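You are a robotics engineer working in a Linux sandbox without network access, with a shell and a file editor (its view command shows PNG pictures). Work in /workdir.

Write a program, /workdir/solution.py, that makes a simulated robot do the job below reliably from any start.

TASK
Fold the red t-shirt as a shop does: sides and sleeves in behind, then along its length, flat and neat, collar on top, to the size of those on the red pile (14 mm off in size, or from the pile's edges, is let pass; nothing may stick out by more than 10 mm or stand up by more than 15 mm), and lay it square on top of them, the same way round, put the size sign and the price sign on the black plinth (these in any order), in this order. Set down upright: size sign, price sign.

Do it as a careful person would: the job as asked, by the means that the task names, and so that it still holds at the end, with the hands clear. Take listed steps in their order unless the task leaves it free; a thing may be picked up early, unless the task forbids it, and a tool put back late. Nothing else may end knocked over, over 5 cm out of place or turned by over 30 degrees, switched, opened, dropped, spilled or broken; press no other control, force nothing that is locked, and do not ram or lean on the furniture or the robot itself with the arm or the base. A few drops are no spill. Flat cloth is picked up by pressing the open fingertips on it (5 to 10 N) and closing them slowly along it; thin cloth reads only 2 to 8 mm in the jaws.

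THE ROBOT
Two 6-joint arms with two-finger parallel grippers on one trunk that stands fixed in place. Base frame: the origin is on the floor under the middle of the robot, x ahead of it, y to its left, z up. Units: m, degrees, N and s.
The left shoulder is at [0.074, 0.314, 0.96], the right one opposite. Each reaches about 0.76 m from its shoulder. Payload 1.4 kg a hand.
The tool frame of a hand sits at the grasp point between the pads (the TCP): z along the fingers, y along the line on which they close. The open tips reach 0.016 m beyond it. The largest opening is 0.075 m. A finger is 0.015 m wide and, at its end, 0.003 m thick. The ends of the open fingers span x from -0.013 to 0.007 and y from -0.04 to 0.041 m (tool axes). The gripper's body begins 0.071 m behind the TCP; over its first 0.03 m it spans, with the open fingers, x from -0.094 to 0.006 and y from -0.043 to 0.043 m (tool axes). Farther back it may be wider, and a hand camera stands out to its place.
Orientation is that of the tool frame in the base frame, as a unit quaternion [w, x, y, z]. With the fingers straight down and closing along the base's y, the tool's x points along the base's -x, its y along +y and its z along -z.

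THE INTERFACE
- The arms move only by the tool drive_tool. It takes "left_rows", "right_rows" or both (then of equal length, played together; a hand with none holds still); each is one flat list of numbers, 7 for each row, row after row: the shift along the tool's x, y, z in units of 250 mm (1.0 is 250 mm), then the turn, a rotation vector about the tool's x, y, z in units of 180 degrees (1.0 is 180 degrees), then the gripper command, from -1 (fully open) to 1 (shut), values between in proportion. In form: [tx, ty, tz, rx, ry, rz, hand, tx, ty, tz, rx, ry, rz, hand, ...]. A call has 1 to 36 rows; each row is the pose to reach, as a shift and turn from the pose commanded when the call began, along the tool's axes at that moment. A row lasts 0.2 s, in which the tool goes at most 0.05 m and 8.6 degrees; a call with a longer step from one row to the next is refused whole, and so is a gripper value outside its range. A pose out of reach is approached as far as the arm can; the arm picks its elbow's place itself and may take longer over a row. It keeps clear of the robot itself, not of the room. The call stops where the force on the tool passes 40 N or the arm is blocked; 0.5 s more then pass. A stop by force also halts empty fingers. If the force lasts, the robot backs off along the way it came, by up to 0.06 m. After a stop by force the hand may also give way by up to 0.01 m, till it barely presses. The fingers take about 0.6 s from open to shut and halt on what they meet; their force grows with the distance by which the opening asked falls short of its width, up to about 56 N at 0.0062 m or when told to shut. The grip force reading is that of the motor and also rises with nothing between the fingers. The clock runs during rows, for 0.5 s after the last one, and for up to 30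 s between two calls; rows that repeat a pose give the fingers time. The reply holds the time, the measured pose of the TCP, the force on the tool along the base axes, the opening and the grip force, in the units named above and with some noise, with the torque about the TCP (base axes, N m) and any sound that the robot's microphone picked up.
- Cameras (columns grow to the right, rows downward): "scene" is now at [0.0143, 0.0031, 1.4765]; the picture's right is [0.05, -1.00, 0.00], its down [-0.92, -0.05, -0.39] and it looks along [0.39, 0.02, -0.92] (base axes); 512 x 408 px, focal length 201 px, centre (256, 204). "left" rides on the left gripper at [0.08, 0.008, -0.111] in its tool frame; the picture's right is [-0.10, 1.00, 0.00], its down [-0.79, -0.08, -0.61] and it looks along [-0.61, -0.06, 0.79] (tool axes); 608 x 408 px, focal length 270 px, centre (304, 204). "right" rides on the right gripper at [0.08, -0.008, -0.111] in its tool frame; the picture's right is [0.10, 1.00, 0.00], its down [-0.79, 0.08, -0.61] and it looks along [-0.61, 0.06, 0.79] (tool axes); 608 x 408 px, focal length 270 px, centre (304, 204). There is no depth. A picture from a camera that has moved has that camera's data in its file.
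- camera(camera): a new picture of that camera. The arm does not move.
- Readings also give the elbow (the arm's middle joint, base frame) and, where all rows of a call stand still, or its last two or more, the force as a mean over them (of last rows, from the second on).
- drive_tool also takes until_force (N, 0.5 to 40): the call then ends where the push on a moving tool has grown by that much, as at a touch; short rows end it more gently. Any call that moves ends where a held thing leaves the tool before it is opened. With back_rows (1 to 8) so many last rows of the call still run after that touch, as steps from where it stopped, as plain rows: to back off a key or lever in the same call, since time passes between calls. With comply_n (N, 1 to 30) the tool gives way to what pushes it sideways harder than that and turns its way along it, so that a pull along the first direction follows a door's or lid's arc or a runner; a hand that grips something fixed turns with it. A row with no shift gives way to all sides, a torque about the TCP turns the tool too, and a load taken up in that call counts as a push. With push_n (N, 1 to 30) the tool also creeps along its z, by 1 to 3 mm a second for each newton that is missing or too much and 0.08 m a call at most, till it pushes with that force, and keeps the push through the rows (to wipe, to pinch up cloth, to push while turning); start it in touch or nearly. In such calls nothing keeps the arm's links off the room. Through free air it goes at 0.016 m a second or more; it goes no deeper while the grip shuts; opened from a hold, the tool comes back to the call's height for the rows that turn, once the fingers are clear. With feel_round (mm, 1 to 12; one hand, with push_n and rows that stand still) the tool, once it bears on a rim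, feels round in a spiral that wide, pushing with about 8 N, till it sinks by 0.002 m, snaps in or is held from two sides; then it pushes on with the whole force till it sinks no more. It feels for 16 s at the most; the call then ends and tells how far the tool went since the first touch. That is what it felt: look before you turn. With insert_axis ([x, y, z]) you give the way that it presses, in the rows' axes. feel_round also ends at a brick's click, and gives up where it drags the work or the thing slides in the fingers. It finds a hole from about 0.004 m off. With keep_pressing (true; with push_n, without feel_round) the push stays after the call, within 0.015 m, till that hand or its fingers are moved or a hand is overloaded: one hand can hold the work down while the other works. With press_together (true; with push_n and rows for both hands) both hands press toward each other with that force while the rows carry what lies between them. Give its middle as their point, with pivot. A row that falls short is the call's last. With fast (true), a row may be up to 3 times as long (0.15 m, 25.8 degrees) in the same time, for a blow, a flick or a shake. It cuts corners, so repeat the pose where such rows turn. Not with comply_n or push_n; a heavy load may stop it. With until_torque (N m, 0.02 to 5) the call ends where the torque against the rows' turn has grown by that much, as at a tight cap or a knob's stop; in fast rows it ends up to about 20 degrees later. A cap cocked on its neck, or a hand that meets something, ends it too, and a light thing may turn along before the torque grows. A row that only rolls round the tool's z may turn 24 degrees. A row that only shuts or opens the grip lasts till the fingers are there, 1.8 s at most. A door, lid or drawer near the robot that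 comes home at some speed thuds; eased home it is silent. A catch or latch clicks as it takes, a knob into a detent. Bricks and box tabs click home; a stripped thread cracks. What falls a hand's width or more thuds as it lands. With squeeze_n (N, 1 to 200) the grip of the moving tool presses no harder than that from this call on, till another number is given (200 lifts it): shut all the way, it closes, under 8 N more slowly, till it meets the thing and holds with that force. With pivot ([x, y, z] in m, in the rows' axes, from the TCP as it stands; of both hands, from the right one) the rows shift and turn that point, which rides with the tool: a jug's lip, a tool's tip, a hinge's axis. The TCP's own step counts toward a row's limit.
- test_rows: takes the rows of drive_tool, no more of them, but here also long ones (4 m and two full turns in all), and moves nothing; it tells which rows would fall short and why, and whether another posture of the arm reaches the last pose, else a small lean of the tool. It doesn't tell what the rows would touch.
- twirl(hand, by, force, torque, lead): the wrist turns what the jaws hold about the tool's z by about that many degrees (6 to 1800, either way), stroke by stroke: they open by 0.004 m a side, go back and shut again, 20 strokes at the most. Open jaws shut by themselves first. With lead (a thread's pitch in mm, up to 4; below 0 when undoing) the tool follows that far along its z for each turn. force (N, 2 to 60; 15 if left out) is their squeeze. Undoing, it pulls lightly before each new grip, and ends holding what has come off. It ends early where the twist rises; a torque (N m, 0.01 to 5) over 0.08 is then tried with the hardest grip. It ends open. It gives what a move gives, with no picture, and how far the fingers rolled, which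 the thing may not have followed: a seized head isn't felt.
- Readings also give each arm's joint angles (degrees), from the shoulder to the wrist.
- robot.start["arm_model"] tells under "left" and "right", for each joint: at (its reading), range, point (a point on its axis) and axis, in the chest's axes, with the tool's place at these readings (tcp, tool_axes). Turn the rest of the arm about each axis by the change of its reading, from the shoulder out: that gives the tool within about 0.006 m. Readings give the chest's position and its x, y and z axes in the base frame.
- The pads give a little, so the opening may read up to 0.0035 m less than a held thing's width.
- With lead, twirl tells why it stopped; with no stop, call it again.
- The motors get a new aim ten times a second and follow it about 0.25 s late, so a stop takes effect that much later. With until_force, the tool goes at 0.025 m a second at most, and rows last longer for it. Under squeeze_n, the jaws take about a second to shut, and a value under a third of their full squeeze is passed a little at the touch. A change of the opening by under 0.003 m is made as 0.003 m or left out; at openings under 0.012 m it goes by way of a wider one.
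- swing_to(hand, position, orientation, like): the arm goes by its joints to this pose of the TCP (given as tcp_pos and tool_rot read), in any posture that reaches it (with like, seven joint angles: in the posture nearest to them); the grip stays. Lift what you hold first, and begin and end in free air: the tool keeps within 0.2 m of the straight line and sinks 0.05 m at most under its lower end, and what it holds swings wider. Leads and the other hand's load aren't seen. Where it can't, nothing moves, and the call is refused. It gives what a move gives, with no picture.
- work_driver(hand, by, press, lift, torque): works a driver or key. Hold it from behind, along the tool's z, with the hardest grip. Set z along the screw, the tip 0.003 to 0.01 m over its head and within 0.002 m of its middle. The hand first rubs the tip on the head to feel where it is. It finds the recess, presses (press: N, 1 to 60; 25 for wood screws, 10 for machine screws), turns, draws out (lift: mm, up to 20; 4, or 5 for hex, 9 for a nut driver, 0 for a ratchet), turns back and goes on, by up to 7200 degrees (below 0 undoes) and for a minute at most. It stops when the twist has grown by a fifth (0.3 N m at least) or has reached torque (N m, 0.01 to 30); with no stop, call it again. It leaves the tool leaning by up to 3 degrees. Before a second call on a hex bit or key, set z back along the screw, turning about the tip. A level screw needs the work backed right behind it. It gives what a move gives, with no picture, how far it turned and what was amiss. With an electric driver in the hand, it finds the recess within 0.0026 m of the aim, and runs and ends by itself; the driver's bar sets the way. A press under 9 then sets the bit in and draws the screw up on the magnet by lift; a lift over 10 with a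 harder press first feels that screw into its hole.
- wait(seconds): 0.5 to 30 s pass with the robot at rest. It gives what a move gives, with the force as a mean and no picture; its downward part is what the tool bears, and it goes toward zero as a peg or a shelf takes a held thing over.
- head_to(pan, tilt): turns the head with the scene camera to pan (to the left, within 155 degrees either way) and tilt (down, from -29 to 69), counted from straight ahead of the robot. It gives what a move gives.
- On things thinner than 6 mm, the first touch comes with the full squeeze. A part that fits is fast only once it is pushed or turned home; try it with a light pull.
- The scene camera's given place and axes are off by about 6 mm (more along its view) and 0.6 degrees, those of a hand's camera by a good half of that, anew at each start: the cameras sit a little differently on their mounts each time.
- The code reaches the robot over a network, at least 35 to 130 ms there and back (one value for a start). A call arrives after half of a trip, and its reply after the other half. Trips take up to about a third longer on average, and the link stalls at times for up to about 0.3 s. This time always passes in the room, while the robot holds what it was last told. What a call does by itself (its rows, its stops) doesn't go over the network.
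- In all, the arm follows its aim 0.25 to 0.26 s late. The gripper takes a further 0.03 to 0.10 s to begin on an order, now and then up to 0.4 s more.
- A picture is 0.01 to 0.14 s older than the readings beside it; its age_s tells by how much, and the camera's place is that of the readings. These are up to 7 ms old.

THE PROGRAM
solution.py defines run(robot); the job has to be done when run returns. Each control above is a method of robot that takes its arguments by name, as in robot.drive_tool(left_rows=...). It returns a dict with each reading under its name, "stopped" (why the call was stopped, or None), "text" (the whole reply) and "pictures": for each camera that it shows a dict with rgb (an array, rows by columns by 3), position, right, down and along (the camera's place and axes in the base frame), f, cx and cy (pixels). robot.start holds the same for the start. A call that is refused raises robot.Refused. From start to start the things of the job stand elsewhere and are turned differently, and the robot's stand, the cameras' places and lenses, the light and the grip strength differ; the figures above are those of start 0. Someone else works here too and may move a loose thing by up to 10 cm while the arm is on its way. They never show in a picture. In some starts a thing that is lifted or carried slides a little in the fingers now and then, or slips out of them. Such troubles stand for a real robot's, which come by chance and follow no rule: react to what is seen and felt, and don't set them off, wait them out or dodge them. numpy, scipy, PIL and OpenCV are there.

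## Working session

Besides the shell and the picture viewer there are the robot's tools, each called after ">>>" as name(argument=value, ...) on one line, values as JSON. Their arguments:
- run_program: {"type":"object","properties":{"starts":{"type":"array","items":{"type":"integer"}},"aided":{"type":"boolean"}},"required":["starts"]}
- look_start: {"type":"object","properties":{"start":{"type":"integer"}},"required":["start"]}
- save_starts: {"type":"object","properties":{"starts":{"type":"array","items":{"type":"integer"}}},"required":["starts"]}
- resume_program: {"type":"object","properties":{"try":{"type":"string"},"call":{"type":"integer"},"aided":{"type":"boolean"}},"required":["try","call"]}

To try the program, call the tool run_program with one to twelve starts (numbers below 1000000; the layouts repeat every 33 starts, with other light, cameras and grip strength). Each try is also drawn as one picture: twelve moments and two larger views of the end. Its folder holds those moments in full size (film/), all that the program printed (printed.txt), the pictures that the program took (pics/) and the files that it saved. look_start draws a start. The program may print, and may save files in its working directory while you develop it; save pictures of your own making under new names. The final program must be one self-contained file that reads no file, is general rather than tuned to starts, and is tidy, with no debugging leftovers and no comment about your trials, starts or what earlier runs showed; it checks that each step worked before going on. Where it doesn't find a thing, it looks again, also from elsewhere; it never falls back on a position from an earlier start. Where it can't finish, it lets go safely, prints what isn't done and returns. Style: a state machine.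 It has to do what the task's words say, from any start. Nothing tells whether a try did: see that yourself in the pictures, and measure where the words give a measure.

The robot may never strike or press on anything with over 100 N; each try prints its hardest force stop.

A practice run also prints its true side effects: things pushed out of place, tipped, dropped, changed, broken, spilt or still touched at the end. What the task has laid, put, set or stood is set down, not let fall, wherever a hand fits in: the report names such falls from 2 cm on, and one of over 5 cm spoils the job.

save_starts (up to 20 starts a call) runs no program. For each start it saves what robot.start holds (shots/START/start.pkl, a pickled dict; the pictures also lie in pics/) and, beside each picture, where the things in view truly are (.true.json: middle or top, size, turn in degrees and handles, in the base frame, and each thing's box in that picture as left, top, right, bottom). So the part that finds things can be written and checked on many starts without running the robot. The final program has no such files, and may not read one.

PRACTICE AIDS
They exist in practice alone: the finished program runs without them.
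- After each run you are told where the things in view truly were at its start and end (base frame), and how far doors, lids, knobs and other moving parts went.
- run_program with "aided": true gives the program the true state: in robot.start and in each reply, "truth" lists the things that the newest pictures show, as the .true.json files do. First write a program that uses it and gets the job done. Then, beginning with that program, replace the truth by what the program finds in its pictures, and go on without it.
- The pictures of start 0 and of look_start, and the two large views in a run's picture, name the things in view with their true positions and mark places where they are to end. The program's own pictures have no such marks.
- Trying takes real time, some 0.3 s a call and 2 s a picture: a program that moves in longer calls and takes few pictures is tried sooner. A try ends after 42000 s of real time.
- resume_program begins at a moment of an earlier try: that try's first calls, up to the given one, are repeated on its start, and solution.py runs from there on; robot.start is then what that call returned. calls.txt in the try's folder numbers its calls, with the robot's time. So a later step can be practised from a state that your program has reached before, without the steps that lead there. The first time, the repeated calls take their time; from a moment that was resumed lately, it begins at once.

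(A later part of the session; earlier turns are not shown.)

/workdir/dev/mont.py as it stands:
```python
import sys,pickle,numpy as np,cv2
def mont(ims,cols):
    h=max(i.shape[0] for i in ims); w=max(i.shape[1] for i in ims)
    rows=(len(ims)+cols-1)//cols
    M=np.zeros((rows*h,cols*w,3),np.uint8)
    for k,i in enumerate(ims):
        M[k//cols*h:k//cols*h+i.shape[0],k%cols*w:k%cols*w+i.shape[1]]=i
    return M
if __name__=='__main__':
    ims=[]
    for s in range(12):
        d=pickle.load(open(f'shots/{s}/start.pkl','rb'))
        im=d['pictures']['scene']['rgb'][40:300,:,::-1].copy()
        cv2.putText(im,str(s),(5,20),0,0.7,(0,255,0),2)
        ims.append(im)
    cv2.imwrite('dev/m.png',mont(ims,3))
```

```bash
cd /workdir; cat src/e_fold.py; cat dev/h11.py dev/h12.py dev/e13.py dev/dbg.py
```

```text
# ---------------------------------------------------------------- folding

CUFF_LOW, CUFF_TOP = HALF_SHIRT[2], HALF_SHIRT[3]
CUFF_SLANT = bearing(CUFF_TOP - CUFF_LOW)
PINCH_OPENING = 0.03
HOLDS = 0.001  # the jaws read more than this with cloth between them
FOLD_EDGE = 0.005  # height of a fold's outermost line


def strip_outline(width):
    half = np.vstack([[(0, width / 2), (np.interp(width / 2, (0.0545, 0.1145), (0.3444, 0.3183)), width / 2)],
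                      HALF_SHIRT[7:]])
    return np.vstack([half, [(0.341, 0)], half[::-1] * (1, -1)])


def fit_line(along, across):
    """Slope and offset of the line through most of the points, and the scatter of them all about it."""
    if len(along) < 8:
        raise Failed("an edge of the t-shirt is hidden")
    slope, offset = stats.siegelslopes(across, along)
    return slope, offset, np.percentile(np.abs(across - slope * along - offset), 85)


def side_line(local, sign, span=(0.012, 0.15)):
    on_side = (local[:, 0] > span[0]) & (local[:, 0] < span[1]) & (np.abs(sign * local[:, 1] - 0.1) < 0.06)
    return fit_line(local[on_side, 0], sign * local[on_side, 1])


def least_tilt(hand, tip, yaw, slack=0.016):
    for tilt in range(48):
        if reachable(hand, tip, attitude(yaw, tilt), slack):
            return tilt
    raise Failed(f"the {hand} hand can't reach {np.round(tip, 2)}")


def pinch(arms, grips, opening=PINCH_OPENING, depth=0.007):
    """Sets one fingertip on the cloth and one beside its edge, and draws the outer one to the inner one.

    Each hand's grip is a point on the edge, the direction into the cloth and the hand's attitude.
    """
    middles = {hand: edge + inward * (opening / 2 - 0.004) for hand, (edge, inward, _) in grips.items()}
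    for hand, (_, _, rot) in grips.items():
        arms.travel(hand, middles[hand] + 0.05 * UP, rot, opening)
    for height, speed in ((0.008, 0.08), (-depth, 0.03)):
        arms.follow({hand: [(middles[hand] + height * UP, rot)] for hand, (_, _, rot) in grips.items()}, speed=speed)
    arms.play({hand: [(arms.aim[hand][0] + inward * opening / 2 * min(1.2 * shut, 1), arms.aim[hand][1],
                       opening * (1 - shut)) for shut in (0.18, 0.36, 0.54, 0.7, 1, 1)]
               for hand, (_, inward, _) in grips.items()})
    return all(arms.width(hand) > HOLDS for hand in grips)


def fold_side(arms, shirt, hand, width, arc=0.55, bow=0.015, first=(-0.012, 0.02), sweep=0.012, eyaw=-CUFF_SLANT):
    """Folds the hand's side over by its sleeve, till the shirt is `width` wide."""
    sign = SIGN[hand]
    cuff = shirt.at(*(CUFF_LOW + 0.3 * (CUFF_TOP - CUFF_LOW)) * (1, sign))
    yaw = shirt.yaw + sign * CUFF_SLANT
    rot = attitude(yaw, least_tilt(hand, cuff + 0.05 * UP, yaw))
    if not pinch(arms, {hand: (cuff, -sign * rot[:, 1], rot)}):
        raise Failed("pinch")

    def unmoved(local):
        own = sign * local[:, 1]
        return ((local[:, 0] < 0.004) | ((own > 0.12) & (local[:, 0] < 0.15))
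                | ((own < 0.05) & (local[:, 0] > 0.33) & (own > -0.05))
                | ((own < 0.05) & off_cuffs(local) & (width > 0.2)))

    view = arms.look("scene")
    shirt = fit_outline(view.lift(view.cloth_edges(), CLOTH), shirt, SHIRT, unmoved, (0.005, 0.002, 0.002))[0]
    u, v = shirt.local(arms.tip(hand)[0]) * (1, sign)
    radius = v - WIDTH / 2
    goal = vec(u + first[0], WIDTH / 2 - radius + first[1])
    poses, tilt = [], least_tilt(hand, cuff, yaw)
    for share in np.linspace(0, 1, 13)[1:]:
        over, up = (1 - np.cos(np.pi * share)) / 2, np.sin(np.pi * share)
        tip = shirt.at(u + (goal[0] - u) * share - bow * up, sign * (v + (goal[1] - v) * over),
                       arc * radius * up + 0.018 * share)
        yaw = shirt.yaw + sign * (CUFF_SLANT + (eyaw - CUFF_SLANT) * over)
        tilt = max(tilt, least_tilt(hand, tip, yaw, 0.016 + 0.012 * share))
        poses.append((tip, attitude(yaw, tilt)))
    arms.follow({hand: poses}, speed=0.1)
    rot = poses[-1][1]

    for _ in range(4):
        view = arms.look("scene")
        local = shirt.local(view.lift(view.cloth_edges(), FOLD_EDGE))
        own, other = side_line(local, sign), side_line(local, -sign)
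        slope, surplus = own[0] + other[0] - 0.01, own[1] + other[1] + 0.25 * (own[0] + other[0]) - width
        profile(arms, shirt, 'held', v=view); log('   slope %.3f surplus %.1f scatter %.1f' % (slope, surplus * 1000, own[2] * 1000), (shirt.local(arms.tip(hand)[0]) * (1, sign) - (u, WIDTH / 2 - radius)) * 1000)
        if own[2] > 0.004:
            raise Failed("the side did not turn over down to the hem")
        step = vec(np.clip(-0.14 * slope, -0.004, 0.012), np.clip(-1.5 * surplus, -0.025, 0))
        if np.abs(step).max() < 0.003:
            break
        tip = arms.target(hand)[0] + shirt.axes @ vec(step[0], sign * step[1], 0)
        rot = lean_to_reach(hand, tip, rot, rot[:, 1])
        arms.move(hand, tip, rot, speed=0.04)
    smooth_out(arms, (hand,), -sign * rot[:, 1], sweep, 0.06)
    return shirt


def smooth_out(arms, hands, direction, height, stroke):
    """Lets go and brushes on over the cloth, which lays the pinched edge flat."""
    arms.shift({hand: UP * (height - arms.height(hand)) for hand in hands}, opening=PINCH_OPENING)
    for _ in range(2):
        arms.shift({hand: UP * np.clip(height - arms.height(hand), -0.004, 0.004) + direction * stroke / 2
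                    for hand in hands}, speed=0.06)
    arms.rise(hands, 0.09)
HALF_PACKAGE=np.array([(-89,78),(0,80),(72,78),(86,45),(80,20)])/1000
PACKAGE=np.vstack([HALF_PACKAGE,HALF_PACKAGE[::-1]*(1,-1)])
def between(a,b,s): return Frame(a.origin+(b.origin-a.origin)*s,a.yaw+(b.yaw-a.yaw)*s)
def drag(arms,hand,frames,heading,height,above,speed=0.08,opening=FULL_OPEN):
    """heading: of the hand relative to the frames"""
    path=[between(a,b,s) for a,b in zip(frames,frames[1:]) for s in np.linspace(0,1,int(max(np.linalg.norm(a.origin-b.origin)/0.02,abs(a.yaw-b.yaw)/7))+2)[1:]]
    tilt=max(least_tilt(hand,f.at(0,0,height),f.yaw+heading,0.02) for f in frames[:1]+path); log('drag tilt',tilt)
    f=frames[0]; rot=attitude(f.yaw+heading,tilt)
    arms.travel(hand,f.at(0,0,above+0.05),lean_to_reach(hand,f.at(0,0,above+0.05),rot,slack=0.02),opening)
    arms.move(hand,f.at(0,0,above+0.005),rot,speed=0.08); arms.move(hand,f.at(0,0,height),rot,speed=0.04)
    arms.follow({hand:[(f.at(0,0,height),attitude(f.yaw+heading,tilt)) for f in path]},speed=speed)
    arms.rise([hand],above+0.06)

def slide_on(arms,pk,pile,lift=0.075,opening=0.03,ug=0.0,zrel=0.018,over=0.0,sweep=0.02):
    log('SLIDE',{k:v for k,v in locals().items() if isinstance(v,(float,int,str,tuple))})
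    h='right'
    v=arms.look('scene'); l=pk.local(block_edges(v,pk,PACKAGE,0.022))
    side=np.median(l[(l[:,1]<-0.05)&(np.abs(l[:,0]-ug)<0.02),1]); log('side',side)
    e=pk.at(ug,side); tilt=least_tilt(h,e+0.05*UP,pk.yaw,0.02); rot=attitude(pk.yaw,tilt)
    if not pinch(arms,{h:(e,rot[:,1],rot)},opening): raise Failed('pinch')
    snap(arms,h,'grip')
    g=pk.local(arms.tip(h)[0]); log('g',g)
    def pose(F,v,z):
        t=F.at(g[0],v,z); return t,attitude(F.yaw,max(tilt,least_tilt(h,t,F.yaw,0.02)))
    a=pk; b=pile.moved(0,WIDTH+0.03)
    arms.follow({h:[pose(between(a,b,s),g[1],0.015+(lift-0.015)*s**2) for s in np.linspace(0,1,7)[1:]]},speed=0.06)
    snap(arms,h,'lifted'); snap(arms,'left','lifted')
    arms.follow({h:[pose(pile,0.04,lift)]},speed=0.06); snap(arms,h,'half'); snap(arms,'left','half')
    arms.follow({h:[pose(pile,0.0,lift),pose(pile,g[1]+0.02,PILE_TOP+zrel+0.004),pose(pile,g[1]-over,PILE_TOP+zrel)]},speed=0.06); snap(arms,h,'laid'); snap(arms,'left','laid')
    arms.shift({h:-pile.axes[:,1]*0.013},opening=0.03,speed=0.02)
    smooth_out(arms,(h,),-pile.axes[:,1],PILE_TOP+sweep,0.04)
    snap(arms,h,'free'); arms.park(h); snap(arms,'left','free'); snap(arms,'scene','final')

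def find_strip(arms,guess):
    v=arms.look('scene'); P=strip_outline(WIDTH)
    m=view_blob(v,guess.at(0.18,0)); sc,f=match_outline(v,m,P,FOLD_EDGE,guess.yaw+np.arange(-45,46,3))
    f,n=fit_outline(v.lift(v.cloth_edges(),FOLD_EDGE),f,P); log('strip',fr(f),n,sc); return f
def view_blob(v,p):
    labels,_=ndimage.label(v.red_mask()); c,r=np.round(v.project(p)).astype(int); return labels==labels[r,c]

def shoulder_fold(arms,strip,vg=0.07,arc=0.6,zend=0.03,sweep=0.02,spread=0.004,m=0.1725,depth=0.005,pull=0.22,speed=0.12,far=62):
    log('SH',{k:v for k,v in locals().items() if isinstance(v,(float,int,str,tuple))})
    rev=abs(wrap(strip.yaw))>90; s={h:SIGN[h]*(-1 if rev else 1) for h in HANDS}; yaw=wrap(strip.yaw,180)
    h0,h1=(90,far) if rev else (far,90)
    edge={h:strip.at(np.interp(vg-0.008,(0.0545,0.1145),(0.3444,0.3183)),vg*s[h]) for h in HANDS}
    tilt={h:max(30,least_tilt(h,edge[h]+0.05*UP,yaw-h0*SIGN[h],0.018)) for h in HANDS}
    rots={h:attitude(yaw-h0*SIGN[h],tilt[h]) for h in HANDS}
    ok=pinch(arms,{h:(edge[h],-s[h]*rots[h][:,1],rots[h]) for h in HANDS},depth=depth)
    snap(arms,'right','sh')
    if not ok: raise Failed('shoulder pinch')
    g={h:strip.local(arms.tip(h)[0]) for h in HANDS}; log(' g',g,tilt); u0=np.mean([g[h][0] for h in HANDS])
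    z0=0.0
    if rev:
        back=max(strip.at(u0,0)[0]-pull,0); z0=0.02
        arms.follow({h:[(strip.at(u0+min(back,0.02),g[h][1],0.012),rots[h]),(strip.at(u0+back,g[h][1],z0),rots[h])] for h in HANDS},speed=0.08)
        strip=strip.moved(back,0)
    R=u0-m; paths={h:[] for h in HANDS}
    for sh in np.linspace(0,1,17)[1:]:
        over,up=(1-np.cos(np.pi*sh))/2,np.sin(np.pi*sh)
        for h in HANDS:
            goal=2*m-g[h][0]+0.005
            tip=strip.at(g[h][0]+(goal-g[h][0])*over,g[h][1]+s[h]*spread*min(1,3*sh),arc*R*up+z0*(1-sh)+zend*sh)
            paths[h].append((tip,lean_to_reach(h,tip,attitude(yaw-(h0+(h1-h0)*over)*SIGN[h],tilt[h]+(32-tilt[h])*over),slack=0.016)))
    arms.follow({h:paths[h][:10] for h in HANDS},speed=speed); snap(arms,'right','mid')
    arms.follow({h:paths[h][10:] for h in HANDS},speed=speed); snap(arms,'right','end'); snap(arms,'scene','end')
    smooth_out(arms,HANDS,-strip.axes[:,0],sweep,0.05)
    for h in HANDS: arms.park(h)
    return strip.moved(0.08,0,180)

def views(arms,F,name,z=0.0):
    snap(arms,'scene',name)
    arms.travel('left',F.at(0,0,0.2+z)+vec(-0.04,0.04,0),lean_to_reach('left',F.at(0,0,0.2+z)+vec(-0.04,0.04,0),attitude(-45,8),slack=0.02),FULL_OPEN); snap(arms,'left',name+'top')
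    t=F.at(0,0,0.06+z)+vec(0,0.13,0); arms.travel('left',t+0.05*UP,lean_to_reach('left',t+0.05*UP,attitude(-90,40)),FULL_OPEN); snap(arms,'left',name+'side'); arms.park('left')

def run(robot):
    k=counter()
    arms=resumed(robot,'013_start229')
    try:
        v=arms.look('scene'); pile=find_block(v,FOLDED,PILE_TOP,Frame((0.53,-0.3),0))
        strip=Frame((0.3426,0.0433),-4.0)
        if k==-1:
            a=strip.moved(0.1375,0); b=Frame((0.455,0.045),a.yaw+172)
            drag(arms,'left',[a,a.moved(-0.03,0)],-90,-0.003,0.02,0.15); a=a.moved(-0.03,0); drag(arms,'left',[a,b],-90,-0.003,0.02,0.15); arms.park('left')
            strip=find_strip(arms,Frame(b.origin,150).moved(-0.1375,0))
            a=strip.moved(0.1375,0); drag(arms,'left',[a,Frame(a.origin,185)],-270,-0.003,0.02,0.15); arms.park('left'); strip=find_strip(arms,Frame(a.origin,180).moved(-0.1375,0))
            views(arms,strip.moved(0.18,0),'spun')
            pk=shoulder_fold(arms,strip)
            pk=find_block(arms.look('scene'),PACKAGE,0.022,pk); log('pk',fr(pk)); views(arms,pk,'folded')
        else:
            a=strip.moved(0.07,0); b=Frame((0.265+0.07,0.01),0)
            drag(arms,'left',[a,b],-90,-0.003,0.02,0.08); arms.park('left')
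            strip=find_strip(arms,b.moved(-0.07,0))
            pk=shoulder_fold(arms,strip,depth=0.012,vg=0.068)
            pk=find_block(arms.look('scene'),PACKAGE,0.022,pk); log('pk',fr(pk)); views(arms,pk,'folded')
            goal=Frame((0.46,0.03),pk.yaw%360+195)
            drag(arms,'left',[Frame(pk.origin,pk.yaw%360),goal],-125-pk.yaw%360,0.008,0.03,0.15); arms.park('left')
            pk=find_block(arms.look('scene'),PACKAGE,0.022,Frame(goal.origin,0)); log('pk',fr(pk)); views(arms,pk,'spun')
        pk.yaw=wrap(pk.yaw)
        slide_on(arms,pk,pile,over=0.012)
    except Exception as e:
        import traceback; log(traceback.format_exc())

# ======== development aids
import time, pickle
np.set_printoptions(precision=4,suppress=True,linewidth=170)
T0=time.time()
LOG=open('log.txt','w',buffering=1)
def log(*a): LOG.write(' '.join(str(x) for x in a)+'\n')
_play=Arms.play
NC=[0]; TEXT=[]
class Spy:
    def __init__(s,r): s.r=r
    def __getattr__(s,k):
        f=getattr(s.r,k)
        if k in('start','Refused'): return f
        def g(**kw):
            NC[0]+=1; r=f(**kw)
            if k=='drive_tool': TEXT.append(r['text'])
            return r
        return g
_init=Arms.__init__
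def init(self,robot): _init(self,Spy(robot))
Arms.__init__=init
def play(self,rows,**o):
    TEXT.clear(); ok=_play(self,rows,**o); l=self.reading
    extra=[x[:250] for x in '\n'.join(TEXT).split('\n') if x and not x.startswith(('left_','right_','chest','head','t:','left joints','right joints'))]
    for hand,rr in rows.items():
        want=rr[-1][0]; tip,R=self.tip(hand)
        log(f"  #{NC[0]} t={l['t']} {hand[0]} n={len(rr)} tip={((tip-UP*TABLE)*1000).round(1)} d={((self.read_pose(hand)[0]-want)*1000).round(0)} z={R[:,2].round(2)} F={l[hand+'_force']} w={l[hand+'_gripper_width']*1000:.1f} gf={l[hand+'_finger_force']} wall={time.time()-T0:.0f}",o or '',extra or '','' if ok else 'NOTOK')
    return ok
Arms.play=play
_shot=Arms.shot
NS=[0]
def snap(arms,cam,name):
    r=arms.robot.camera(camera=cam); v=arms.calibration.view(cam,View(r['pictures'][cam]),None if cam=='scene' else arms.read_pose(cam))
    keep(v,cam,name); arms.truth={t['name']:t for t in r.get('truth') or []}
    if cam=='scene' and 'red t-shirt' in arms.truth:
        t=arms.truth['red t-shirt']; log('   truth',t['centre'],'top',t['top_z'],t['own_corners'],t['neck'])
    return v
def keep(v,cam,name):
    import json
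    NS[0]+=1; f='v%02d_%s_%s'%(NS[0],name,cam[0]); cv2.imwrite(f+'.png',v.rgb[:,:,::-1])
    json.dump(dict(position=v.origin.tolist(),right=v.axes[:,0].tolist(),down=v.axes[:,1].tolist(),along=v.axes[:,2].tolist(),f=v.focal,cx=v.centre[0]+.5,cy=v.centre[1]+.5),open(f+'.json','w'))
    log('  pic',f)
def fr(F): return '(%.4f %.4f %.1f)'%(F.origin[0],F.origin[1],F.yaw)
def dump_cal(c): return repr({k:{h:[round(float(x),5) for x in v] for h,v in d.items()} for k,d in (('arm',c.arm),('mount',c.mount))})
def load_cal(arms,d):
    arms.calibration.arm={h:np.array(v) for h,v in d['arm'].items()}; arms.calibration.mount={h:np.array(v) for h,v in d['mount'].items()}
def calibrate(robot,n=8):
    arms=Arms(robot)
    for h in HANDS: arms.park(h)
    arms.reading=arms.robot.head_to(pan=-5,tilt=58)
    shots=[arms.shot('scene')]; shirt=find_open_shirt(shots[0][1]); log('shirt0',fr(shirt))
    for h in HANDS:
        for p in survey_poses(h,shirt,n):
            arms.swing(h,p.joints,FULL_OPEN); shots.append(arms.shot(h))
        arms.park(h)
    arms.shots=shots
    shirt,sh=arms.calibration.fit(shots,shirt); log('shirt',fr(shirt),sh.round(2)); log('CAL',dump_cal(arms.calibration))
    return arms,shirt

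import os
STARTS=[[0.2837, 0.5717, 0.9529, 0.2706, -0.0386, 0.9528], [0.2627, 0.465, 0.9527, 0.3092, -0.1258, 0.9528], [0.3018, 0.2535, 0.9526, 0.271, -0.038, 0.9523], [0.2418, 0.484, 0.9947, 0.3116, -0.1209, 0.9526], [0.2962, 0.5597, 0.9504, 0.3238, -0.0749, 0.9528], [0.3171, 0.2347, 0.9523, 0.2691, -0.0476, 0.9525], [0.2754, 0.446, 0.9517, 0.3596, -0.1631, 0.9527], [0.2704, 0.4466, 0.9771, 0.2535, -0.1001, 1.0156], [0.2689, 0.4486, 0.9746, 0.3356, -0.2083, 0.9916], [0.3613, 0.1593, 0.9524, 0.3097, -0.1227, 0.9523], [0.259, 0.4713, 0.9524, 0.3106, -0.1197, 0.9532], [0.2043, 0.5155, 1.0173, 0.2682, -0.053, 0.99], [0.1956, 0.523, 1.0189, 0.2735, -0.0126, 0.9526], [0.2599, 0.4667, 0.9851, 0.3187, -0.099, 0.9529], [0.3405, 0.5087, 0.9516, 0.2848, -0.1738, 1.0223], [0.2995, 0.1465, 1.0016, 0.2629, -0.0734, 0.9819], [0.3204, 0.2309, 0.9893, 0.2701, -0.0404, 0.9529], [0.3212, 0.2297, 0.989, 0.3132, -0.1143, 0.9528], [0.3161, 0.1073, 0.9526, 0.2579, -0.0879, 1.0172], [0.3075, 0.1316, 0.9526, 0.358, -0.1664, 0.9526], [0.2822, 0.4315, 1.0134, 0.3285, -0.2192, 0.9525], [0.2898, 0.1653, 0.9863, 0.2643, -0.0722, 1.0041], [0.3475, 0.1863, 0.9525, 0.3227, -0.0891, 0.9526], [0.3438, 0.1928, 0.9527, 0.3213, -0.0862, 0.9531], [0.239, 0.486, 1.0262, 0.2658, -0.0683, 0.9903], [0.2748, 0.4418, 1.0188, 0.3802, -0.2326, 0.9527], [0.3633, 0.4701, 0.9503, 0.306, -0.2498, 1.0243], [0.3579, 0.3735, 0.9525, 0.273, -0.0185, 0.9849], [0.3171, 0.1026, 0.9527, 0.349, -0.1812, 0.9528], [0.2882, 0.1679, 0.9993, 0.3263, -0.0739, 0.9526], [0.2307, 0.4991, 0.9758, 0.2691, -0.0456, 0.9523], [0.2215, 0.5039, 0.9752, 0.2713, -0.0271, 0.9526], [0.1927, 0.522, 1.0281, 0.2721, -0.0238, 0.9528]]
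def layout(robot):
    p=np.r_[robot.start['left_tcp_pos'],robot.start['right_tcp_pos']]
    return int(np.argmin(np.linalg.norm(np.array(STARTS)-p,axis=1)))
def number(): return int(os.getcwd().split('start')[-1])
def sideview(arms,hand,aim,yaw,name,dist=0.13,h=0.045):
    tip=aim-turn('z',yaw)[:,0]*dist+UP*h; rot=attitude(yaw,47)
    arms.travel(hand,tip+UP*0.07,rot,FULL_OPEN); arms.move(hand,tip,rot); v=snap(arms,hand,name); arms.move(hand,tip+UP*0.07,rot); return v

def profile(arms,shirt,name,cam='scene',v=None):
    v=v or snap(arms,cam,name); l=shirt.local(v.lift(v.cloth_edges(),0.005)); out=[]
    for s in (1,-1):
        row=[]
        for u in (0.02,0.07,0.12,0.17,0.22,0.27,0.31):
            m=(np.abs(l[:,0]-u)<0.012)&(l[:,1]*s>0.04)&(l[:,1]*s<0.16)
            row.append(np.median(l[m,1]*s)*1000 if m.sum()>2 else np.nan)
        out.append(row)
    out=np.array(out); f=lambda r:' '.join('%4.0f'%x for x in r)
    log('  PROF %-14s'%name,'L',f(out[0]),'| R',f(out[1]),'| W',f(out.sum(0)))
def look(self,cam): return snap(self,cam,'look')
Arms.look=look

def truth_frames(arms,shirt):
    true=Frame((0.3275,0.0375),-3.1)
    pile=Frame(shirt.at(*true.local(vec(0.522,-0.304))),-6+shirt.yaw-true.yaw); log('pile',fr(pile)); return pile

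def resumed(robot,logfile):
    arms=Arms(robot)
    for line in open('/workdir/runs/'+logfile+'/log.txt'):
        if line.startswith('CAL'): load_cal(arms,eval(line[4:]))
    for h in HANDS: arms.aim[h]=forward(h,PARK*(SIGN[h],1,1,1,1,1))
    return arms
def counter():
    try: k=int(open('/workdir/dev/counter').read())
    except Exception: k=0
    open('/workdir/dev/counter','w').write(str(k+1)); return k
```

```bash
cd /workdir; cat src/b_view.py src/b_view2.py src/c_cal.py; cat dev/b.sh dev/g.sh dev/v.py; ls runs
```

```text
# ---------------------------------------------------------------- pictures

class View:
    """A picture and the pose of its camera."""

    def __init__(self, picture):
        self.rgb = np.ascontiguousarray(picture["rgb"])
        self.origin = np.array(picture["position"], float)
        axes = np.column_stack([picture["right"], picture["down"], picture["along"]])
        self.axes = Rotation.from_matrix(axes).as_matrix()
        self.focal = picture["f"]
        self.centre = vec(picture["cx"], picture["cy"]) - 0.5

    def corrected(self, mount, error=np.zeros(6), about=np.zeros(3)):
        """The view with its carrier moved by `error` about a point, and the camera moved by `mount` on it."""
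        view = object.__new__(View)
        view.__dict__.update(self.__dict__)
        twist = exp_turn(error[3:])
        axes = twist @ self.axes
        view.origin = about + error[:3] + twist @ (self.origin - about) + axes @ mount[:3]
        view.axes = axes @ exp_turn(mount[3:])
        return view

    def project(self, points):
        local = (points - self.origin) @ self.axes
        return self.centre + self.focal * local[..., :2] / np.maximum(local[..., 2:], 1e-6)

    def rays(self, pixels):
        plane = (np.asarray(pixels, float) - self.centre) / self.focal
        return np.concatenate([plane, np.ones_like(plane[..., :1])], -1) @ self.axes.T

    def lift(self, pixels, height):
        """The points at `height` over the table that the pixels show."""
        rays = self.rays(pixels)
        return self.origin + rays * (TABLE + height - self.origin[2]) / np.minimum(rays[..., 2:], -1e-3)

    def pixels(self):
        return np.moveaxis(np.indices(self.rgb.shape[:2])[::-1], 0, -1)

    def ground(self, height):
        return self.lift(self.pixels(), height)

    def sample(self, image, points):
        pixels = self.project(points).astype(np.float32)
        return cv2.remap(image, pixels[..., 0], pixels[..., 1], cv2.INTER_LINEAR)

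    def redness(self):
        rgb = self.rgb.astype(np.float32)
        return (rgb[..., 0] - rgb[..., 1]) / (rgb[..., 0] + rgb[..., 1] + 10)

    def red_mask(self):
        """Red cloth; the yellow sign is told from it by its lack of blue."""
        rgb = cv2.GaussianBlur(self.rgb, (0, 0), 0.7).astype(np.float32)
        red, green, blue = np.moveaxis(rgb, -1, 0)
        return ((red - green) / (red + green + 10) > 0.25) & (green - blue < red - green)

    def cloth_edges(self):
        """The border between red cloth and the bare table, to a fraction of a pixel."""
        redness, mask = self.redness(), self.red_mask()
        contours = cv2.findContours(mask.astype(np.uint8), cv2.RETR_EXTERNAL, cv2.CHAIN_APPROX_NONE)[0]
        pixels = np.vstack([np.zeros((0, 2), int)] + [c[:, 0] for c in contours if len(c) > 60])
        smooth = cv2.GaussianBlur(redness, (0, 0), 1.2)
        inward = np.column_stack([cv2.Sobel(smooth, cv2.CV_32F, *d)[pixels[:, 1], pixels[:, 0]]
                                  for d in ((1, 0), (0, 1))])
        inward /= np.linalg.norm(inward, axis=1, keepdims=True) + 1e-9
        line = (pixels[:, None] + np.arange(-5, 5.1, 0.25)[:, None] * inward[:, None]).T[::-1]
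        profile = ndimage.map_coordinates(redness, line, order=1, cval=np.nan)
        bright = ndimage.map_coordinates(self.rgb[..., 0].astype(np.float32), line, order=1)
        low, high = profile[:6].mean(0), profile[-6:].mean(0)
        shift = 5.125 - 0.25 * np.clip((profile - low) / (high - low + 1e-6), 0, 1).sum(0)
        good = (high - low > 0.2) & (np.abs(shift) < 2.5) & (bright[:6].mean(0) > 0.8 * bright[-6:].mean(0))
        return (pixels + shift[:, None] * inward)[good]


def table_grid(step, height, xs=(0.1, 0.9), ys=(-0.8, 0.8)):
    x, y = np.meshgrid(np.arange(*xs, step), np.arange(*ys, step), indexing="ij")
    return np.stack([x, y, np.full_like(x, TABLE + height)], -1)


# Half the outline of the open t-shirt, from the middle of the hem to the middle of the collar.
HALF_SHIRT = np.array([(0, 134.6), (205.6, 133.8), (191, 170), (265, 214), (275, 200), (296.3, 162), (318.3, 114.5),
                       (344.4, 54.5), (354.5, 45.7), (345.8, 29.5), (342, 16)]) / 1000
SHIRT = np.vstack([HALF_SHIRT, [(0.341, 0)], HALF_SHIRT[::-1] * (1, -1)])
CLOTH = 0.002  # height of the flat shirt's edge


def off_cuffs(local):
    return (np.abs(local[:, 1]) < 0.165) | (local[:, 0] > 0.264)


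def fit_outline(points, frame, polygon, keep=None, scales=(0.01, 0.005, 0.002, 0.002)):
    """Moves `frame` till its polygon lies on the points; also gives how many of them lie on it."""
    for scale in np.repeat(scales, 3):
        local = frame.local(points)
        offset, normal, distance = polygon_offsets(local, polygon)
        weight = (distance < 5 * scale) / (1 + (offset / scale) ** 2) * (keep(local) if keep else 1)
        rows = np.column_stack([normal, normal[:, 1] * local[:, 0] - normal[:, 0] * local[:, 1]])
        step = np.linalg.solve(rows.T @ (rows * weight[:, None]) + np.diag([0.1, 0.1, 0.001]),
                               rows.T @ (weight * offset))
        frame = frame.moved(step[0], step[1], np.degrees(step[2]))
    return frame, int((distance < 0.004).sum())


def match_outline(view, mask, polygon, height, yaws):
    """Where on the table the polygon covers the mask best, and how well."""
    step = 0.005
    middle = (polygon.min(0) + polygon.max(0)) / 2
    half = int(np.linalg.norm(polygon - middle, axis=1).max() / step) + 6
    grid = table_grid(step, height, xs=(0.0, 1.0))
    seen = view.sample(mask.astype(np.float32), grid)
    best = (0.0, None)
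    for yaw in yaws:
        inside = np.zeros((2 * half + 1,) * 2, np.uint8)
        corners = Frame((0, 0), yaw).world(polygon - middle) / step + half
        cv2.fillPoly(inside, [np.round(corners[:, ::-1]).astype(np.int32)], 1)
        kernel = 2.0 * inside - cv2.dilate(inside, np.ones((7, 7)))
        score = cv2.filter2D(seen, -1, kernel.astype(np.float32) / inside.sum(), borderType=cv2.BORDER_CONSTANT)
        if score.max() > best[0]:
            best = (score.max(), Frame(grid[np.unravel_index(score.argmax(), score.shape)], yaw).moved(*-middle))
    return best


def find_open_shirt(view):
    """The frame of the open shirt: origin in the middle of the hem, heading to the collar."""
    score, frame = match_outline(view, view.red_mask(), SHIRT, CLOTH, range(-45, 46, 3))
    if score < 0.75:
        raise Failed("no open red t-shirt in view")
    return fit_outline(view.lift(view.cloth_edges(), CLOTH), frame, SHIRT, off_cuffs)[0]


# A shop-folded shirt: its size, and its outline around its middle.
WIDTH, LENGTH = 0.163, 0.178
HALF_FOLDED = np.array([(-85, 55), (-76, 68), (-30, 76), (40, 77), (62, 74), (73, 57), (83, 41), (75, 22)]) / 1000
FOLDED = np.vstack([HALF_FOLDED, HALF_FOLDED[::-1] * (1, -1)])
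PILE_TOP = 0.04


def red_blobs(view):
    """Masks of the red things on the table that are about as large as a folded shirt."""
    labels, count = ndimage.label(ndimage.binary_fill_holes(view.red_mask()))
    seen = view.sample(labels.astype(np.float32), table_grid(0.005, 0.02))
    return [labels == k for k in range(1, count + 1) if 0.6 < (seen == k).sum() * 0.005**2 / (WIDTH * LENGTH) < 1.7]


def block_edges(view, frame, polygon, top):
    """The border of a rounded block; on the sides that face the camera it is the foot, on the others the top."""
    pixels = view.cloth_edges()
    local = frame.local(view.lift(pixels, top / 2))
    _, normals, distance = polygon_offsets(local, polygon)
    facing = ((frame.local(view.origin) - local) * normals).sum(1) > 0
    return view.lift(pixels, np.where(facing, 0.008, top - 0.008)[:, None])[distance < 0.03]


def find_block(view, polygon, top, near=None):
    """The frame of a folded shirt or a pile of them: the one nearest to `near`, and heading about as that does."""
    yaws = range(-48, 49, 3) if near is None else near.yaw + np.arange(-42, 43, 3)
    found = [match_outline(view, blob, polygon * 1.05, top / 2, yaws) for blob in red_blobs(view)]
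    found = [(score, frame) for score, frame in found if score > 0.75]
    if not found:
        raise Failed("no folded red t-shirt in view")
    frame = max(found, key=lambda f: f[0] if near is None else -np.linalg.norm(f[1].origin - near.origin))[1]
    for _ in range(2):
        frame = fit_outline(block_edges(view, frame, polygon, top), frame, polygon, scales=(0.008, 0.004))[0]
    return frame


SIGN_SIZE = vec(0.052, 0.026, 0.042)
SIGN_NAMES = ("size sign", "price sign")  # the white one and the yellow one
CORNERS = np.array([(-1, 1), (1, 1), (1, -1), (-1, -1)])
PLINTH, PLINTH_TOP = CORNERS * (0.035, 0.092), 0.015


def tints(view):
    """How blue, how warm and how light each pixel is, next to the wood of the table."""
    rgb = cv2.GaussianBlur(view.rgb.astype(np.float32), (0, 0), 0.6) + 4
    x, y, _ = np.moveaxis(view.ground(0), -1, 0)
    wood = (np.abs(x - 0.55) < 0.22) & (np.abs(y) < 0.55) & ~view.red_mask()
    if wood.sum() < 2000:
        raise Failed("the table is not in view")
    wood &= rgb[..., 1] > 0.6 * np.percentile(rgb[wood, 1], 90)
    return [tint / np.median(tint[wood]) for tint in (rgb[..., 2] / rgb[..., 1], rgb[..., 0] / rgb[..., 1], rgb[..., 1])]


def inside(points, polygon):
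    """How deep the points lie within a convex polygon whose corners run clockwise."""
    sides = np.roll(polygon, -1, 0) - polygon
    normals = sides[:, ::-1] * (1, -1) / np.linalg.norm(sides, axis=1, keepdims=True)
    return (points[..., :2] @ normals.T - (polygon * normals).sum(1)).min(-1)


def hull(points):
    return points[spatial.ConvexHull(points).vertices[::-1]]


def find_table(view):
    """The outline of the table top, a little inside its edges."""
    blue, warm, light = tints(view)
    wood = (np.abs(blue - 1) < 0.07) & (np.abs(warm - 1) < 0.05) & (light > 0.5)
    labels, count = ndimage.label(ndimage.binary_opening(wood, np.ones((5, 5))))
    if not count:
        raise Failed("the table is not in view")
    return hull(view.ground(0)[ndimage.binary_erosion(labels == np.bincount(labels[labels > 0]).argmax()), :2])


def find_plinth(view, table):
    dark = (tints(view)[2] < 0.45) & ~view.red_mask() & (inside(view.ground(0), table) > 0)
    score, frame = match_outline(view, dark, PLINTH, PLINTH_TOP / 2, range(-30, 31, 3))
    if score < 0.6:
        raise Failed("the black plinth is not in view")
    return frame


def find_sign(view, table, name, base=0.0):
    """The frame of a sign that stands upright `base` over the table: origin in its middle, heading along it."""
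    blue, _, light = tints(view)
    white = name == SIGN_NAMES[0]
    if white:
        cloth = ndimage.binary_dilation(ndimage.binary_fill_holes(view.red_mask()))
        strength = np.clip((blue - 1.03) / 0.11, 0, 1) * np.clip((light - 0.45) / 0.2, 0, 1) * ~cloth
    else:
        strength = np.clip((0.9 - blue) / 0.3, 0, 1)
    top = view.ground(base + SIGN_SIZE[2])
    labels, _ = ndimage.label(ndimage.binary_opening(strength > 0.6, np.ones((3, 3))) & (inside(top, table) > 0))

    def drawn(pose, pixels):
        frame = Frame(pose[:2], pose[2] * 1000)
        faces = [view.project(np.array([frame.at(*corner, base + z) for corner in CORNERS * SIGN_SIZE[:2] / 2]))
                 for z in (0, SIGN_SIZE[2])]
        whole, lid = (np.clip(0.5 + inside(pixels, hull(p)) / 2, 0, 1) for p in (np.vstack(faces), faces[1]))
        return 0.4 * whole + 0.6 * lid if white else whole

    best = (0.3, None)
    for label, box in enumerate(ndimage.find_objects(labels), 1):
        blob = top[labels == label, :2]
        if not 0.025 < np.ptp(blob, axis=0).max() < 0.12:
            continue
        margin = (box[0].stop - box[0].start + box[1].stop - box[1].start) // 5 + 2
        window = tuple(slice(max(s.start - margin, 0), s.stop + margin) for s in box)
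        pixels, seen = view.pixels()[window], strength[window]
        for yaw in (0, 0.06, 0.12):
            fit = optimize.least_squares(lambda pose: (drawn(pose, pixels) - seen).ravel(), np.r_[blob.mean(0), yaw],
                                         x_scale=0.01, max_nfev=20)
            misfit = 2 * fit.cost / (drawn(fit.x, pixels) ** 2).sum().clip(1)
            if misfit < best[0]:
                best = (misfit, Frame(fit.x[:2], wrap(fit.x[2] * 1000, 180)))
    if best[1] is None:
        raise Failed(f"the {name} is not in view, or not upright")
    best[1].misfit = best[0]
    return best[1]

# ---------------------------------------------------------------- calibration

ARM_MEAN = np.r_[0, -0.02, 0.005, 0, 0, 0, 0.014, 0.004, 0.008, 0.003, 0, 0, 0]
ARM_SPREAD = np.r_[0.012, 0.012, 0.012, 0.04, 0.04, 0.06, 0.006, 0.005, 0.005, 0.003, 0.003, 0.003, 0.006]
MOUNT_SPREAD = np.r_[0.004, 0.004, 0.006, 0.006, 0.006, 0.006]
HAND_CAMERA = vec(0.08, 0, -0.111)
FINGER_ENDS = np.array([(0.006, -0.039, 0.0155), (0.006, 0.039, 0.0155)])


def mount_model(view, about):
    """How a camera's shift and turn on its mount move the view, as a shift of `about` and a turn."""
    return np.block([[view.axes, np.cross(view.axes.T, about - view.origin).T], [np.zeros((3, 3)), view.axes]])


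def survey_poses(hand, shirt, count):
    """Poses from which the hand's camera sees the shirt, chosen to show the arm's errors best."""
    rng = np.random.default_rng(0)
    candidates = []
    for _ in range(1500):
        rot = attitude(rng.uniform(-130, 130), rng.uniform(-15, 45), rng.uniform(-30, 30))
        aim = shirt.at(rng.uniform(0.08, 0.22), rng.uniform(-0.06, 0.06))
        pos = aim - rot @ (vec(-0.35, 0, 0.94) * rng.uniform(0.2, 0.34) + HAND_CAMERA)
        posture = Posture(hand, pos, rot)
        if posture.reachable(0.02) and pos[2] > TABLE + 0.12 and min(pos[0], posture.cuff[0]) > 0.24:
            candidates.append((posture, posture.error_model() / vec(2, 2, 2, 8, 8, 8)[:, None] * 1000))
    if len(candidates) < count:
        raise Failed(f"the {hand} hand can't get a view of the t-shirt")
    known, chosen = np.diag(ARM_SPREAD**-2), []
    for _ in range(count):
        gains = [np.linalg.slogdet(known + model.T @ model)[1] for _, model in candidates]
        posture, model = candidates.pop(int(np.argmax(gains)))
        known += model.T @ model
        chosen.append(posture)
    return sorted(chosen, key=lambda posture: posture.joints[5] * -SIGN[hand])


def find_finger_ends(views, expected):
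    """The pixels of the open fingers' ends: the top of what stays dark in all the views."""
    still = np.percentile([view.rgb.max(-1) for view in views], 85, axis=0)
    found = []
    for column, row in np.round(expected).astype(int):
        patch = still[row - 30:row + 40, column - 25:column + 26]
        labels, _ = ndimage.label(patch < (patch.min() + np.median(patch[:10])) / 2)
        rows, columns = np.nonzero(labels == np.bincount(labels[labels > 0]).argmax())
        found.append((column - 25 + columns[rows <= rows.min() + 1].mean(), row - 30 + rows.min() - 0.5))
    return np.array(found)


class Calibration:
    """Where hands and cameras truly are, given the readings."""

    def __init__(self):
        self.arm = {hand: ARM_MEAN.copy() for hand in HANDS}
        self.mount = {camera: np.zeros(6) for camera in HANDS + ("scene",)}

    def error(self, hand, pos, rot):
        return Posture(hand, pos, rot).error_model() @ self.arm[hand]

    def to_true(self, hand, pos, rot):
        error = self.error(hand, pos, rot)
        return pos + error[:3], exp_turn(error[3:]) @ rot

    def to_read(self, hand, pos, rot):
        read = pos, rot
        for _ in range(3):
            error = self.error(hand, *read)
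            read = pos - error[:3], exp_turn(-error[3:]) @ rot
        return read

    def view(self, camera, view, pose):
        if camera == "scene":
            return view.corrected(self.mount[camera])
        return view.corrected(self.mount[camera], self.error(camera, *pose), pose[0])

    def fit(self, shots, shirt):
        """Adjusts all errors till every shot (camera, view, pose) shows the open shirt in one place.

        Gives the shirt's frame and the share of each shot's edge points that fit.
        """
        blocks = [self.arm["left"], self.mount["left"], self.arm["right"], self.mount["right"], self.mount["scene"]]
        columns = {"left": np.arange(19), "right": np.arange(19, 38), "scene": np.arange(38, 44)}
        mean = np.r_[ARM_MEAN, np.zeros(6), ARM_MEAN, np.zeros(12)]
        spread = np.r_[ARM_SPREAD, MOUNT_SPREAD, ARM_SPREAD, MOUNT_SPREAD, 0.015, 0.015, 0.02, 0.012, 0.012, 0.012]
        edges = [view.cloth_edges() for _, view, _ in shots]
        edges = [e[::len(e) // 250 + 1] for e in edges]
        fingers = {}
        for hand in HANDS:
            own = [shot for shot in shots if shot[0] == hand]
            _, view, (pos, rot) = own[0]
            ends = pos + FINGER_ENDS @ rot.T
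            fingers[hand] = view, ends, find_finger_ends([shot[1] for shot in own], view.project(ends))

        for scale in (20, 15, 10, 6, 4, 2, 1.5, 1, 0.7, 0.7, 0.7, 0.7):
            normal = np.diag(np.r_[spread**-2, 1, 1, 1])
            pull = np.r_[(mean - np.concatenate(blocks)) / spread**2, 0, 0, 0]
            shares = []
            for (camera, raw, pose), pixels in zip(shots, edges):
                view = self.view(camera, raw, pose)
                points = view.lift(pixels, CLOTH)
                local = shirt.local(points)
                offset, outward, distance = polygon_offsets(local, SHIRT)
                rays = points - view.origin
                slope = outward @ shirt.axes[:, :2].T
                slope[:, 2] = -(slope * rays).sum(1) / rays[:, 2]
                about = view.origin if pose is None else pose[0]
                model = mount_model(view, about)
                if pose is not None:
                    model = np.hstack([Posture(camera, *pose).error_model(), model])
                rows = np.zeros((len(points), 47))
                rows[:, columns[camera]] = np.hstack([slope, np.cross(points - about, slope)]) @ model
                rows[:, 44:] = np.column_stack([-outward, outward[:, 0] * local[:, 1] - outward[:, 1] * local[:, 0]])
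                per_metre = view.focal / (rays @ view.axes[:, 2]) / np.linalg.norm(slope, axis=1)
                near = (distance < 0.04) & off_cuffs(local)
                weight = 0.1 * near * per_metre**2 / (1 + (offset * per_metre / scale) ** 2)
                normal += rows.T @ (rows * weight[:, None])
                pull -= rows.T @ (weight * offset)
                shares.append((distance < 0.004).sum() / max(near.sum(), 30))
            for hand, (raw, ends, pixels) in fingers.items():
                miss = (raw.corrected(self.mount[hand]).project(ends) - pixels).ravel()
                rows = np.zeros((4, 47))
                for k, nudge in enumerate(np.eye(6) * 1e-4):
                    nudged = (raw.corrected(self.mount[hand] + nudge).project(ends) - pixels).ravel()
                    rows[:, columns[hand][13 + k]] = (nudged - miss) / 1e-4
                weight = 1 / (1 + (np.abs(miss).max() / (3 * scale + 3)) ** 2)
                normal += weight * rows.T @ rows
                pull -= weight * rows.T @ miss
            step = np.linalg.solve(normal, pull)
            for block, change in zip(blocks, np.split(step, (13, 19, 32, 38, 44))):
                block += change
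            shirt = shirt.moved(step[44], step[45], np.degrees(step[46]))
        return shirt, np.array(shares)

#!/bin/sh
cd /workdir; cat src/[a-x]_*.py dev/dbg.py "$@" > solution.py; python3 -m py_compile solution.py && echo built
#!/bin/bash
# g.sh RUN pattern : grep the logs
for s in $(ls -d /workdir/runs/${1}_start* | sed 's/.*start//' | sort -n); do echo "== $s"; grep -E "$2" /workdir/runs/${1}_start$s/log.txt | cut -c1-${3:-170}; done
import sys,cv2,numpy as np,glob
sys.path.insert(0,'/workdir/dev')
from mont import mont
# usage: v.py cols scale file[:x0,y0,x1,y1] ...
cols=int(sys.argv[1]);sc=float(sys.argv[2]);ims=[]
for a in sys.argv[3:]:
    f,*c=a.split(':')
    for g in sorted(glob.glob(f)):
        im=cv2.imread(g)
        if c:
            x0,y0,x1,y1=map(int,c[0].split(','));im=im[y0:y1,x0:x1]
        s=float(c[1]) if len(c)>1 else sc
        im=cv2.resize(im,None,fx=s,fy=s,interpolation=cv2.INTER_CUBIC if s>1 else cv2.INTER_AREA)
        cv2.putText(im,(g.split('/')[1].split('start')[-1]+' ' if g.startswith('runs') else '')+g.split('/')[-1][:-4],(3,14),0,0.5,(0,255,0),1)
        ims.append(im)
cv2.imwrite('/workdir/dev/m.png',mont(ims,cols))
002_start1
004_start0
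005_start2
006_start10
006_start15
006_start2
006_start29
007_start10
007_start2
007_start29
008_start10
008_start12
008_start15
008_start2
008_start27
008_start29
008_start3
008_start30
009_start115
009_start148
009_start16
009_start181
009_start214
009_start247
009_start280
009_start313
009_start346
009_start379
009_start49
009_start82
010_start115
010_start148
010_start16
010_start181
010_start214
010_start247
010_start280
010_start313
010_start346
010_start379
010_start49
010_start82
011_start115
011_start148
011_start16
011_start181
011_start214
011_start247
011_start280
011_start313
011_start346
011_start379
011_start49
011_start82
012_start130
012_start163
012_start196
012_start229
012_start262
012_start295
012_start31
012_start328
012_start361
012_start394
012_start64
012_start97
013_start130
013_start163
013_start196
013_start229
013_start262
013_start295
013_start31
013_start328
013_start361
013_start394
013_start64
013_start97
014_start229
015_start229
016_start229
017_start229
018_start229
019_start229
020_start229
021_start229
```

```bash
cd /workdir; cat runs/021*/log.txt | cut -c1-260; cat dev/counter; cat dev/lv.py dev/fake.py
```

```text
  pic v01_look_s
   truth [0.512, 0.031, 0.748] top 0.778 [[0.333, 0.014, 0.755], [0.336, 0.087, 0.75], [0.612, 0.018, 0.752], [0.607, 0.047, 0.766]] [0.669, 0.019, 0.742]
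drag tilt 0
  #3 t=127.6 l n=28 tip=[411.2  38.3  71.9] d=[-1. -0.  2.] z=[-0. -0. -1.] F=[2.4, -2.6, -0.4] w=74.8 gf=0.1 wall=5   
  #4 t=128.8 l n=3 tip=[411.6  38.7  26.3] d=[-1.  0.  1.] z=[-0. -0. -1.] F=[0.4, -0.6, 0.8] w=74.8 gf=0.1 wall=6   
  #5 t=130.2 l n=4 tip=[412.2  39.1   1.3] d=[-0.  1.  4.] z=[-0. -0. -1.] F=[1.6, -2.0, 7.8] w=74.8 gf=0.1 wall=11   
  #6 t=132.0 l n=6 tip=[339.7  17.4   2.8] d=[4. 7. 6.] z=[ 0.02  0.03 -1.  ] F=[2.3, 1.2, 6.3] w=74.8 gf=0.0 wall=30   
  #7 t=133.2 l n=3 tip=[336.1  13.   72.4] d=[ 1.  3. -2.] z=[-0.  0. -1.] F=[-0.4, 0.3, -1.8] w=74.8 gf=0.1 wall=37   
  #8 t=139.2 l n=27 tip=[194.5 591.3 233.6] d=[ 0. -0. -0.] z=[ 0.04  0.11 -0.99] F=[-2.4, -4.9, -3.3] w=74.8 gf=0.1 wall=41   
  pic v02_look_s
   truth [0.443, 0.02, 0.747] top 0.779 [[0.263, -0.012, 0.753], [0.262, 0.061, 0.749], [0.544, 0.014, 0.753], [0.537, 0.042, 0.766]] [0.602, 0.02, 0.742]
strip (0.2726 0.0171 0.6) 172 0.9374174
SH {'vg': 0.068, 'arc': 0.6, 'zend': 0.03, 'sweep': 0.02, 'spread': 0.004, 'm': 0.1725, 'depth': 0.012, 'pull': 0.22, 'speed': 0.12, 'far': 62}
  #10 t=144.7 l n=23 tip=[604.7  83.3  50.9] d=[ 1. -0.  1.] z=[ 0.28 -0.5  -0.82] F=[-6.9, 2.1, 0.3] w=30.0 gf=0.0 wall=45   
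  #11 t=150.2 r n=24 tip=[604.3 -41.9  50.1] d=[-1.  0.  0.] z=[ 0.29  0.55 -0.78] F=[-11.5, -4.6, 0.8] w=29.6 gf=0.0 wall=49   
  #12 t=151.4 l n=3 tip=[604.1  83.1   9.4] d=[-0. -1.  1.] z=[ 0.27 -0.5  -0.82] F=[2.4, -0.5, 1.1] w=30.0 gf=0.0 wall=52   
  #12 t=151.4 r n=3 tip=[604.7 -42.    9. ] d=[-1.  0.  1.] z=[ 0.29  0.56 -0.78] F=[0.2, -0.1, 1.2] w=29.6 gf=0.1 wall=52   
  #13 t=152.8 l n=4 tip=[609.4  77.9   0.1] d=[ 5. -5. 12.] z=[ 0.28 -0.53 -0.8 ] F=[-0.1, 0.5, 11.4] w=30.0 gf=0.6 wall=62   
  #13 t=152.8 r n=4 tip=[611.6 -33.9   0.8] d=[ 6.  8. 12.] z=[ 0.3   0.6  -0.74] F=[2.2, 0.5, 8.9] w=29.6 gf=0.2 wall=62   
  #15 t=155.7 l n=6 tip=[605.2  70.3   0.7] d=[14. -6. 11.] z=[ 0.32 -0.53 -0.79] F=[5.2, -0.1, 7.0] w=0.0 gf=0.9 wall=84   
  #15 t=155.7 r n=6 tip=[606.1 -27.4   1.4] d=[13.  7. 13.] z=[ 0.33  0.59 -0.74] F=[1.9, -0.3, 6.1] w=2.0 gf=22.7 wall=84   
  pic v03_sh_r
Traceback (most recent call last):
  File "solution.py", line 980, in run
    pk=shoulder_fold(arms,strip,depth=0.012,vg=0.068)
  File "solution.py", line 937, in shoulder_fold
    if not ok: raise Failed('shoulder pinch')
               ^^^^^^^^^^^^^^^^^^^^^^^^^^^^^^
<run_path>.Failed: shoulder pinch

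1import json,glob,os,sys
src=''.join(open(f).read() for f in sorted(glob.glob('/workdir/src/[a-x]_*.py')))
exec(src)
np.set_printoptions(precision=4,suppress=True,linewidth=170)
def lv(f):
    c=json.load(open(f[:-4]+'.json')); c['rgb']=cv2.imread(f)[:,:,::-1].copy(); return View(c)
def fr(F): return '(%.4f %.4f %.1f)'%(F.origin[0],F.origin[1],F.yaw)
def ortho(view,F,z,half=0.13,res=0.0007,pts=(),polys=()):
    n=int(2*half/res); a=half-np.arange(n)*res; U,V=np.meshgrid(a,a,indexing='ij')
    P=F.origin+np.stack([U,V,np.full_like(U,z)],-1)@F.axes.T
    im=view.sample(view.rgb[:,:,::-1].copy(),P)
    px=lambda l:np.round((half-np.asarray(l)[...,::-1])/res).astype(np.int32)
    for p in polys: cv2.polylines(im,[px(p)],True,(255,255,0),1)
    for p in pts: cv2.circle(im,tuple(map(int,px(p))),1,(0,255,0),-1)
    return im
sys.path.insert(0,'/workdir/dev')
from mont import mont
def show(ims,cols): cv2.imwrite('/workdir/dev/m.png',mont(ims,cols))
"""dry run of solution.py against a kinematic stand-in (checks script errors, reach and row limits only)"""
import os,sys,pickle,shutil
k=int(sys.argv[1]); d='/tmp/fake_start%d'%k; shutil.rmtree(d,ignore_errors=True); os.makedirs(d); os.chdir(d)
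exec(open('/workdir/solution.py').read())
class Fake:
    class Refused(Exception): pass
    def __init__(s):
        s.start=pickle.load(open('/workdir/shots/%d/start.pkl'%(k%33),'rb')); s.t=0; s.pose={}; s.w={h:0.075 for h in HANDS}
        for h in HANDS:
            w,x,y,z=s.start[h+'_tool_rot']; s.pose[h]=(np.array(s.start[h+'_tcp_pos']),Rotation.from_quat([x,y,z,w]).as_matrix())
    def r(s):
        o=dict(t=round(s.t,1),stopped=None,text='',pictures={})
        for h in HANDS:
            x,y,z,w=Rotation.from_matrix(s.pose[h][1]).as_quat()
            o.update({h+'_tcp_pos':s.pose[h][0].tolist(),h+'_tool_rot':[w,x,y,z],h+'_force':[0,0,0],h+'_gripper_width':s.w[h],h+'_finger_force':0})
        return o
    def wait(s,seconds): s.t+=seconds; return s.r()
    def head_to(s,**k): return s.r()
    def camera(s,camera): o=s.r(); o['pictures'][camera]=s.start['pictures'][camera]; return o
    def drive_tool(s,**kw):
        n=set()
        for h in HANDS:
            if h+'_rows' in kw:
                rows=np.array(kw[h+'_rows']).reshape(-1,7); n.add(len(rows)); p0,R0=s.pose[h]; p,R=p0,R0; assert len(rows)<=36
                for r in rows:
                    p2,R2=p0+R0@r[:3]*0.25,R0@exp_turn(r[3:6]*np.pi)
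                    assert np.linalg.norm(p2-p)<=0.05 and np.degrees(np.linalg.norm(log_turn(R.T@R2)))<=8.6,'row too long'
                    P=Posture(h,p2,R2)
                    if P.slack<0.003 or np.any(np.abs(P.joints)>(145,116,172,88,80,117)): print('UNREACHABLE',h,p2,P.joints.round(0),P.slack)
                    p,R=p2,R2
                s.pose[h]=(p,R); s.w[h]=max((1-rows[-1,6])/2*0.075,0.003)
        assert len(n)==1; s.t+=0.5+0.2*n.pop(); return s.r()
def calibrate(robot,n=8):
    arms=Arms(robot)
    for h in HANDS: arms.park(h)
    sys.path.insert(0,'/workdir/dev'); from piles import things
    t=[t for t in things(k%33) if t['name']=='red t-shirt'][0]; c=np.array(t['own_corners']); h=(c[0]+c[1])/2
    return arms,Frame(h,bearing(np.array(t['neck'])-h))
_fo=fit_outline
def fit_outline(points,frame,*a,**k): return (frame,100) if len(a)>2 or len(a[0])<20 else _fo(points,frame,*a,**k)
def side_line(local,sign,span=None): return 0.005,0.0815,0.001
def fit_line(a,b): return 0.0,(0.17 if NS[0]<2 or NS[0]>12 else 0),0.001
def find_block(view,polygon,top,near=None): return near
def block_edges(view,frame,polygon,top):
    a=np.linspace(0,1,30)[:,None,None]; return frame.world((polygon+(np.roll(polygon,-1,0)-polygon)*a).reshape(-1,2))
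def find_strip(arms,guess): return guess
def counter(): return k//33
_res=resumed
def resumed(robot,f):
    for h in HANDS: robot.pose[h]=forward(h,PARK*(SIGN[h],1,1,1,1,1))
    return _res(robot,f)
run(Fake()); LOG.close()
L=open('log.txt').read().split('\n'); print('\n'.join(x[:170] for x in L[-int(sys.argv[2]) if len(sys.argv)>2 else -4:]))
```

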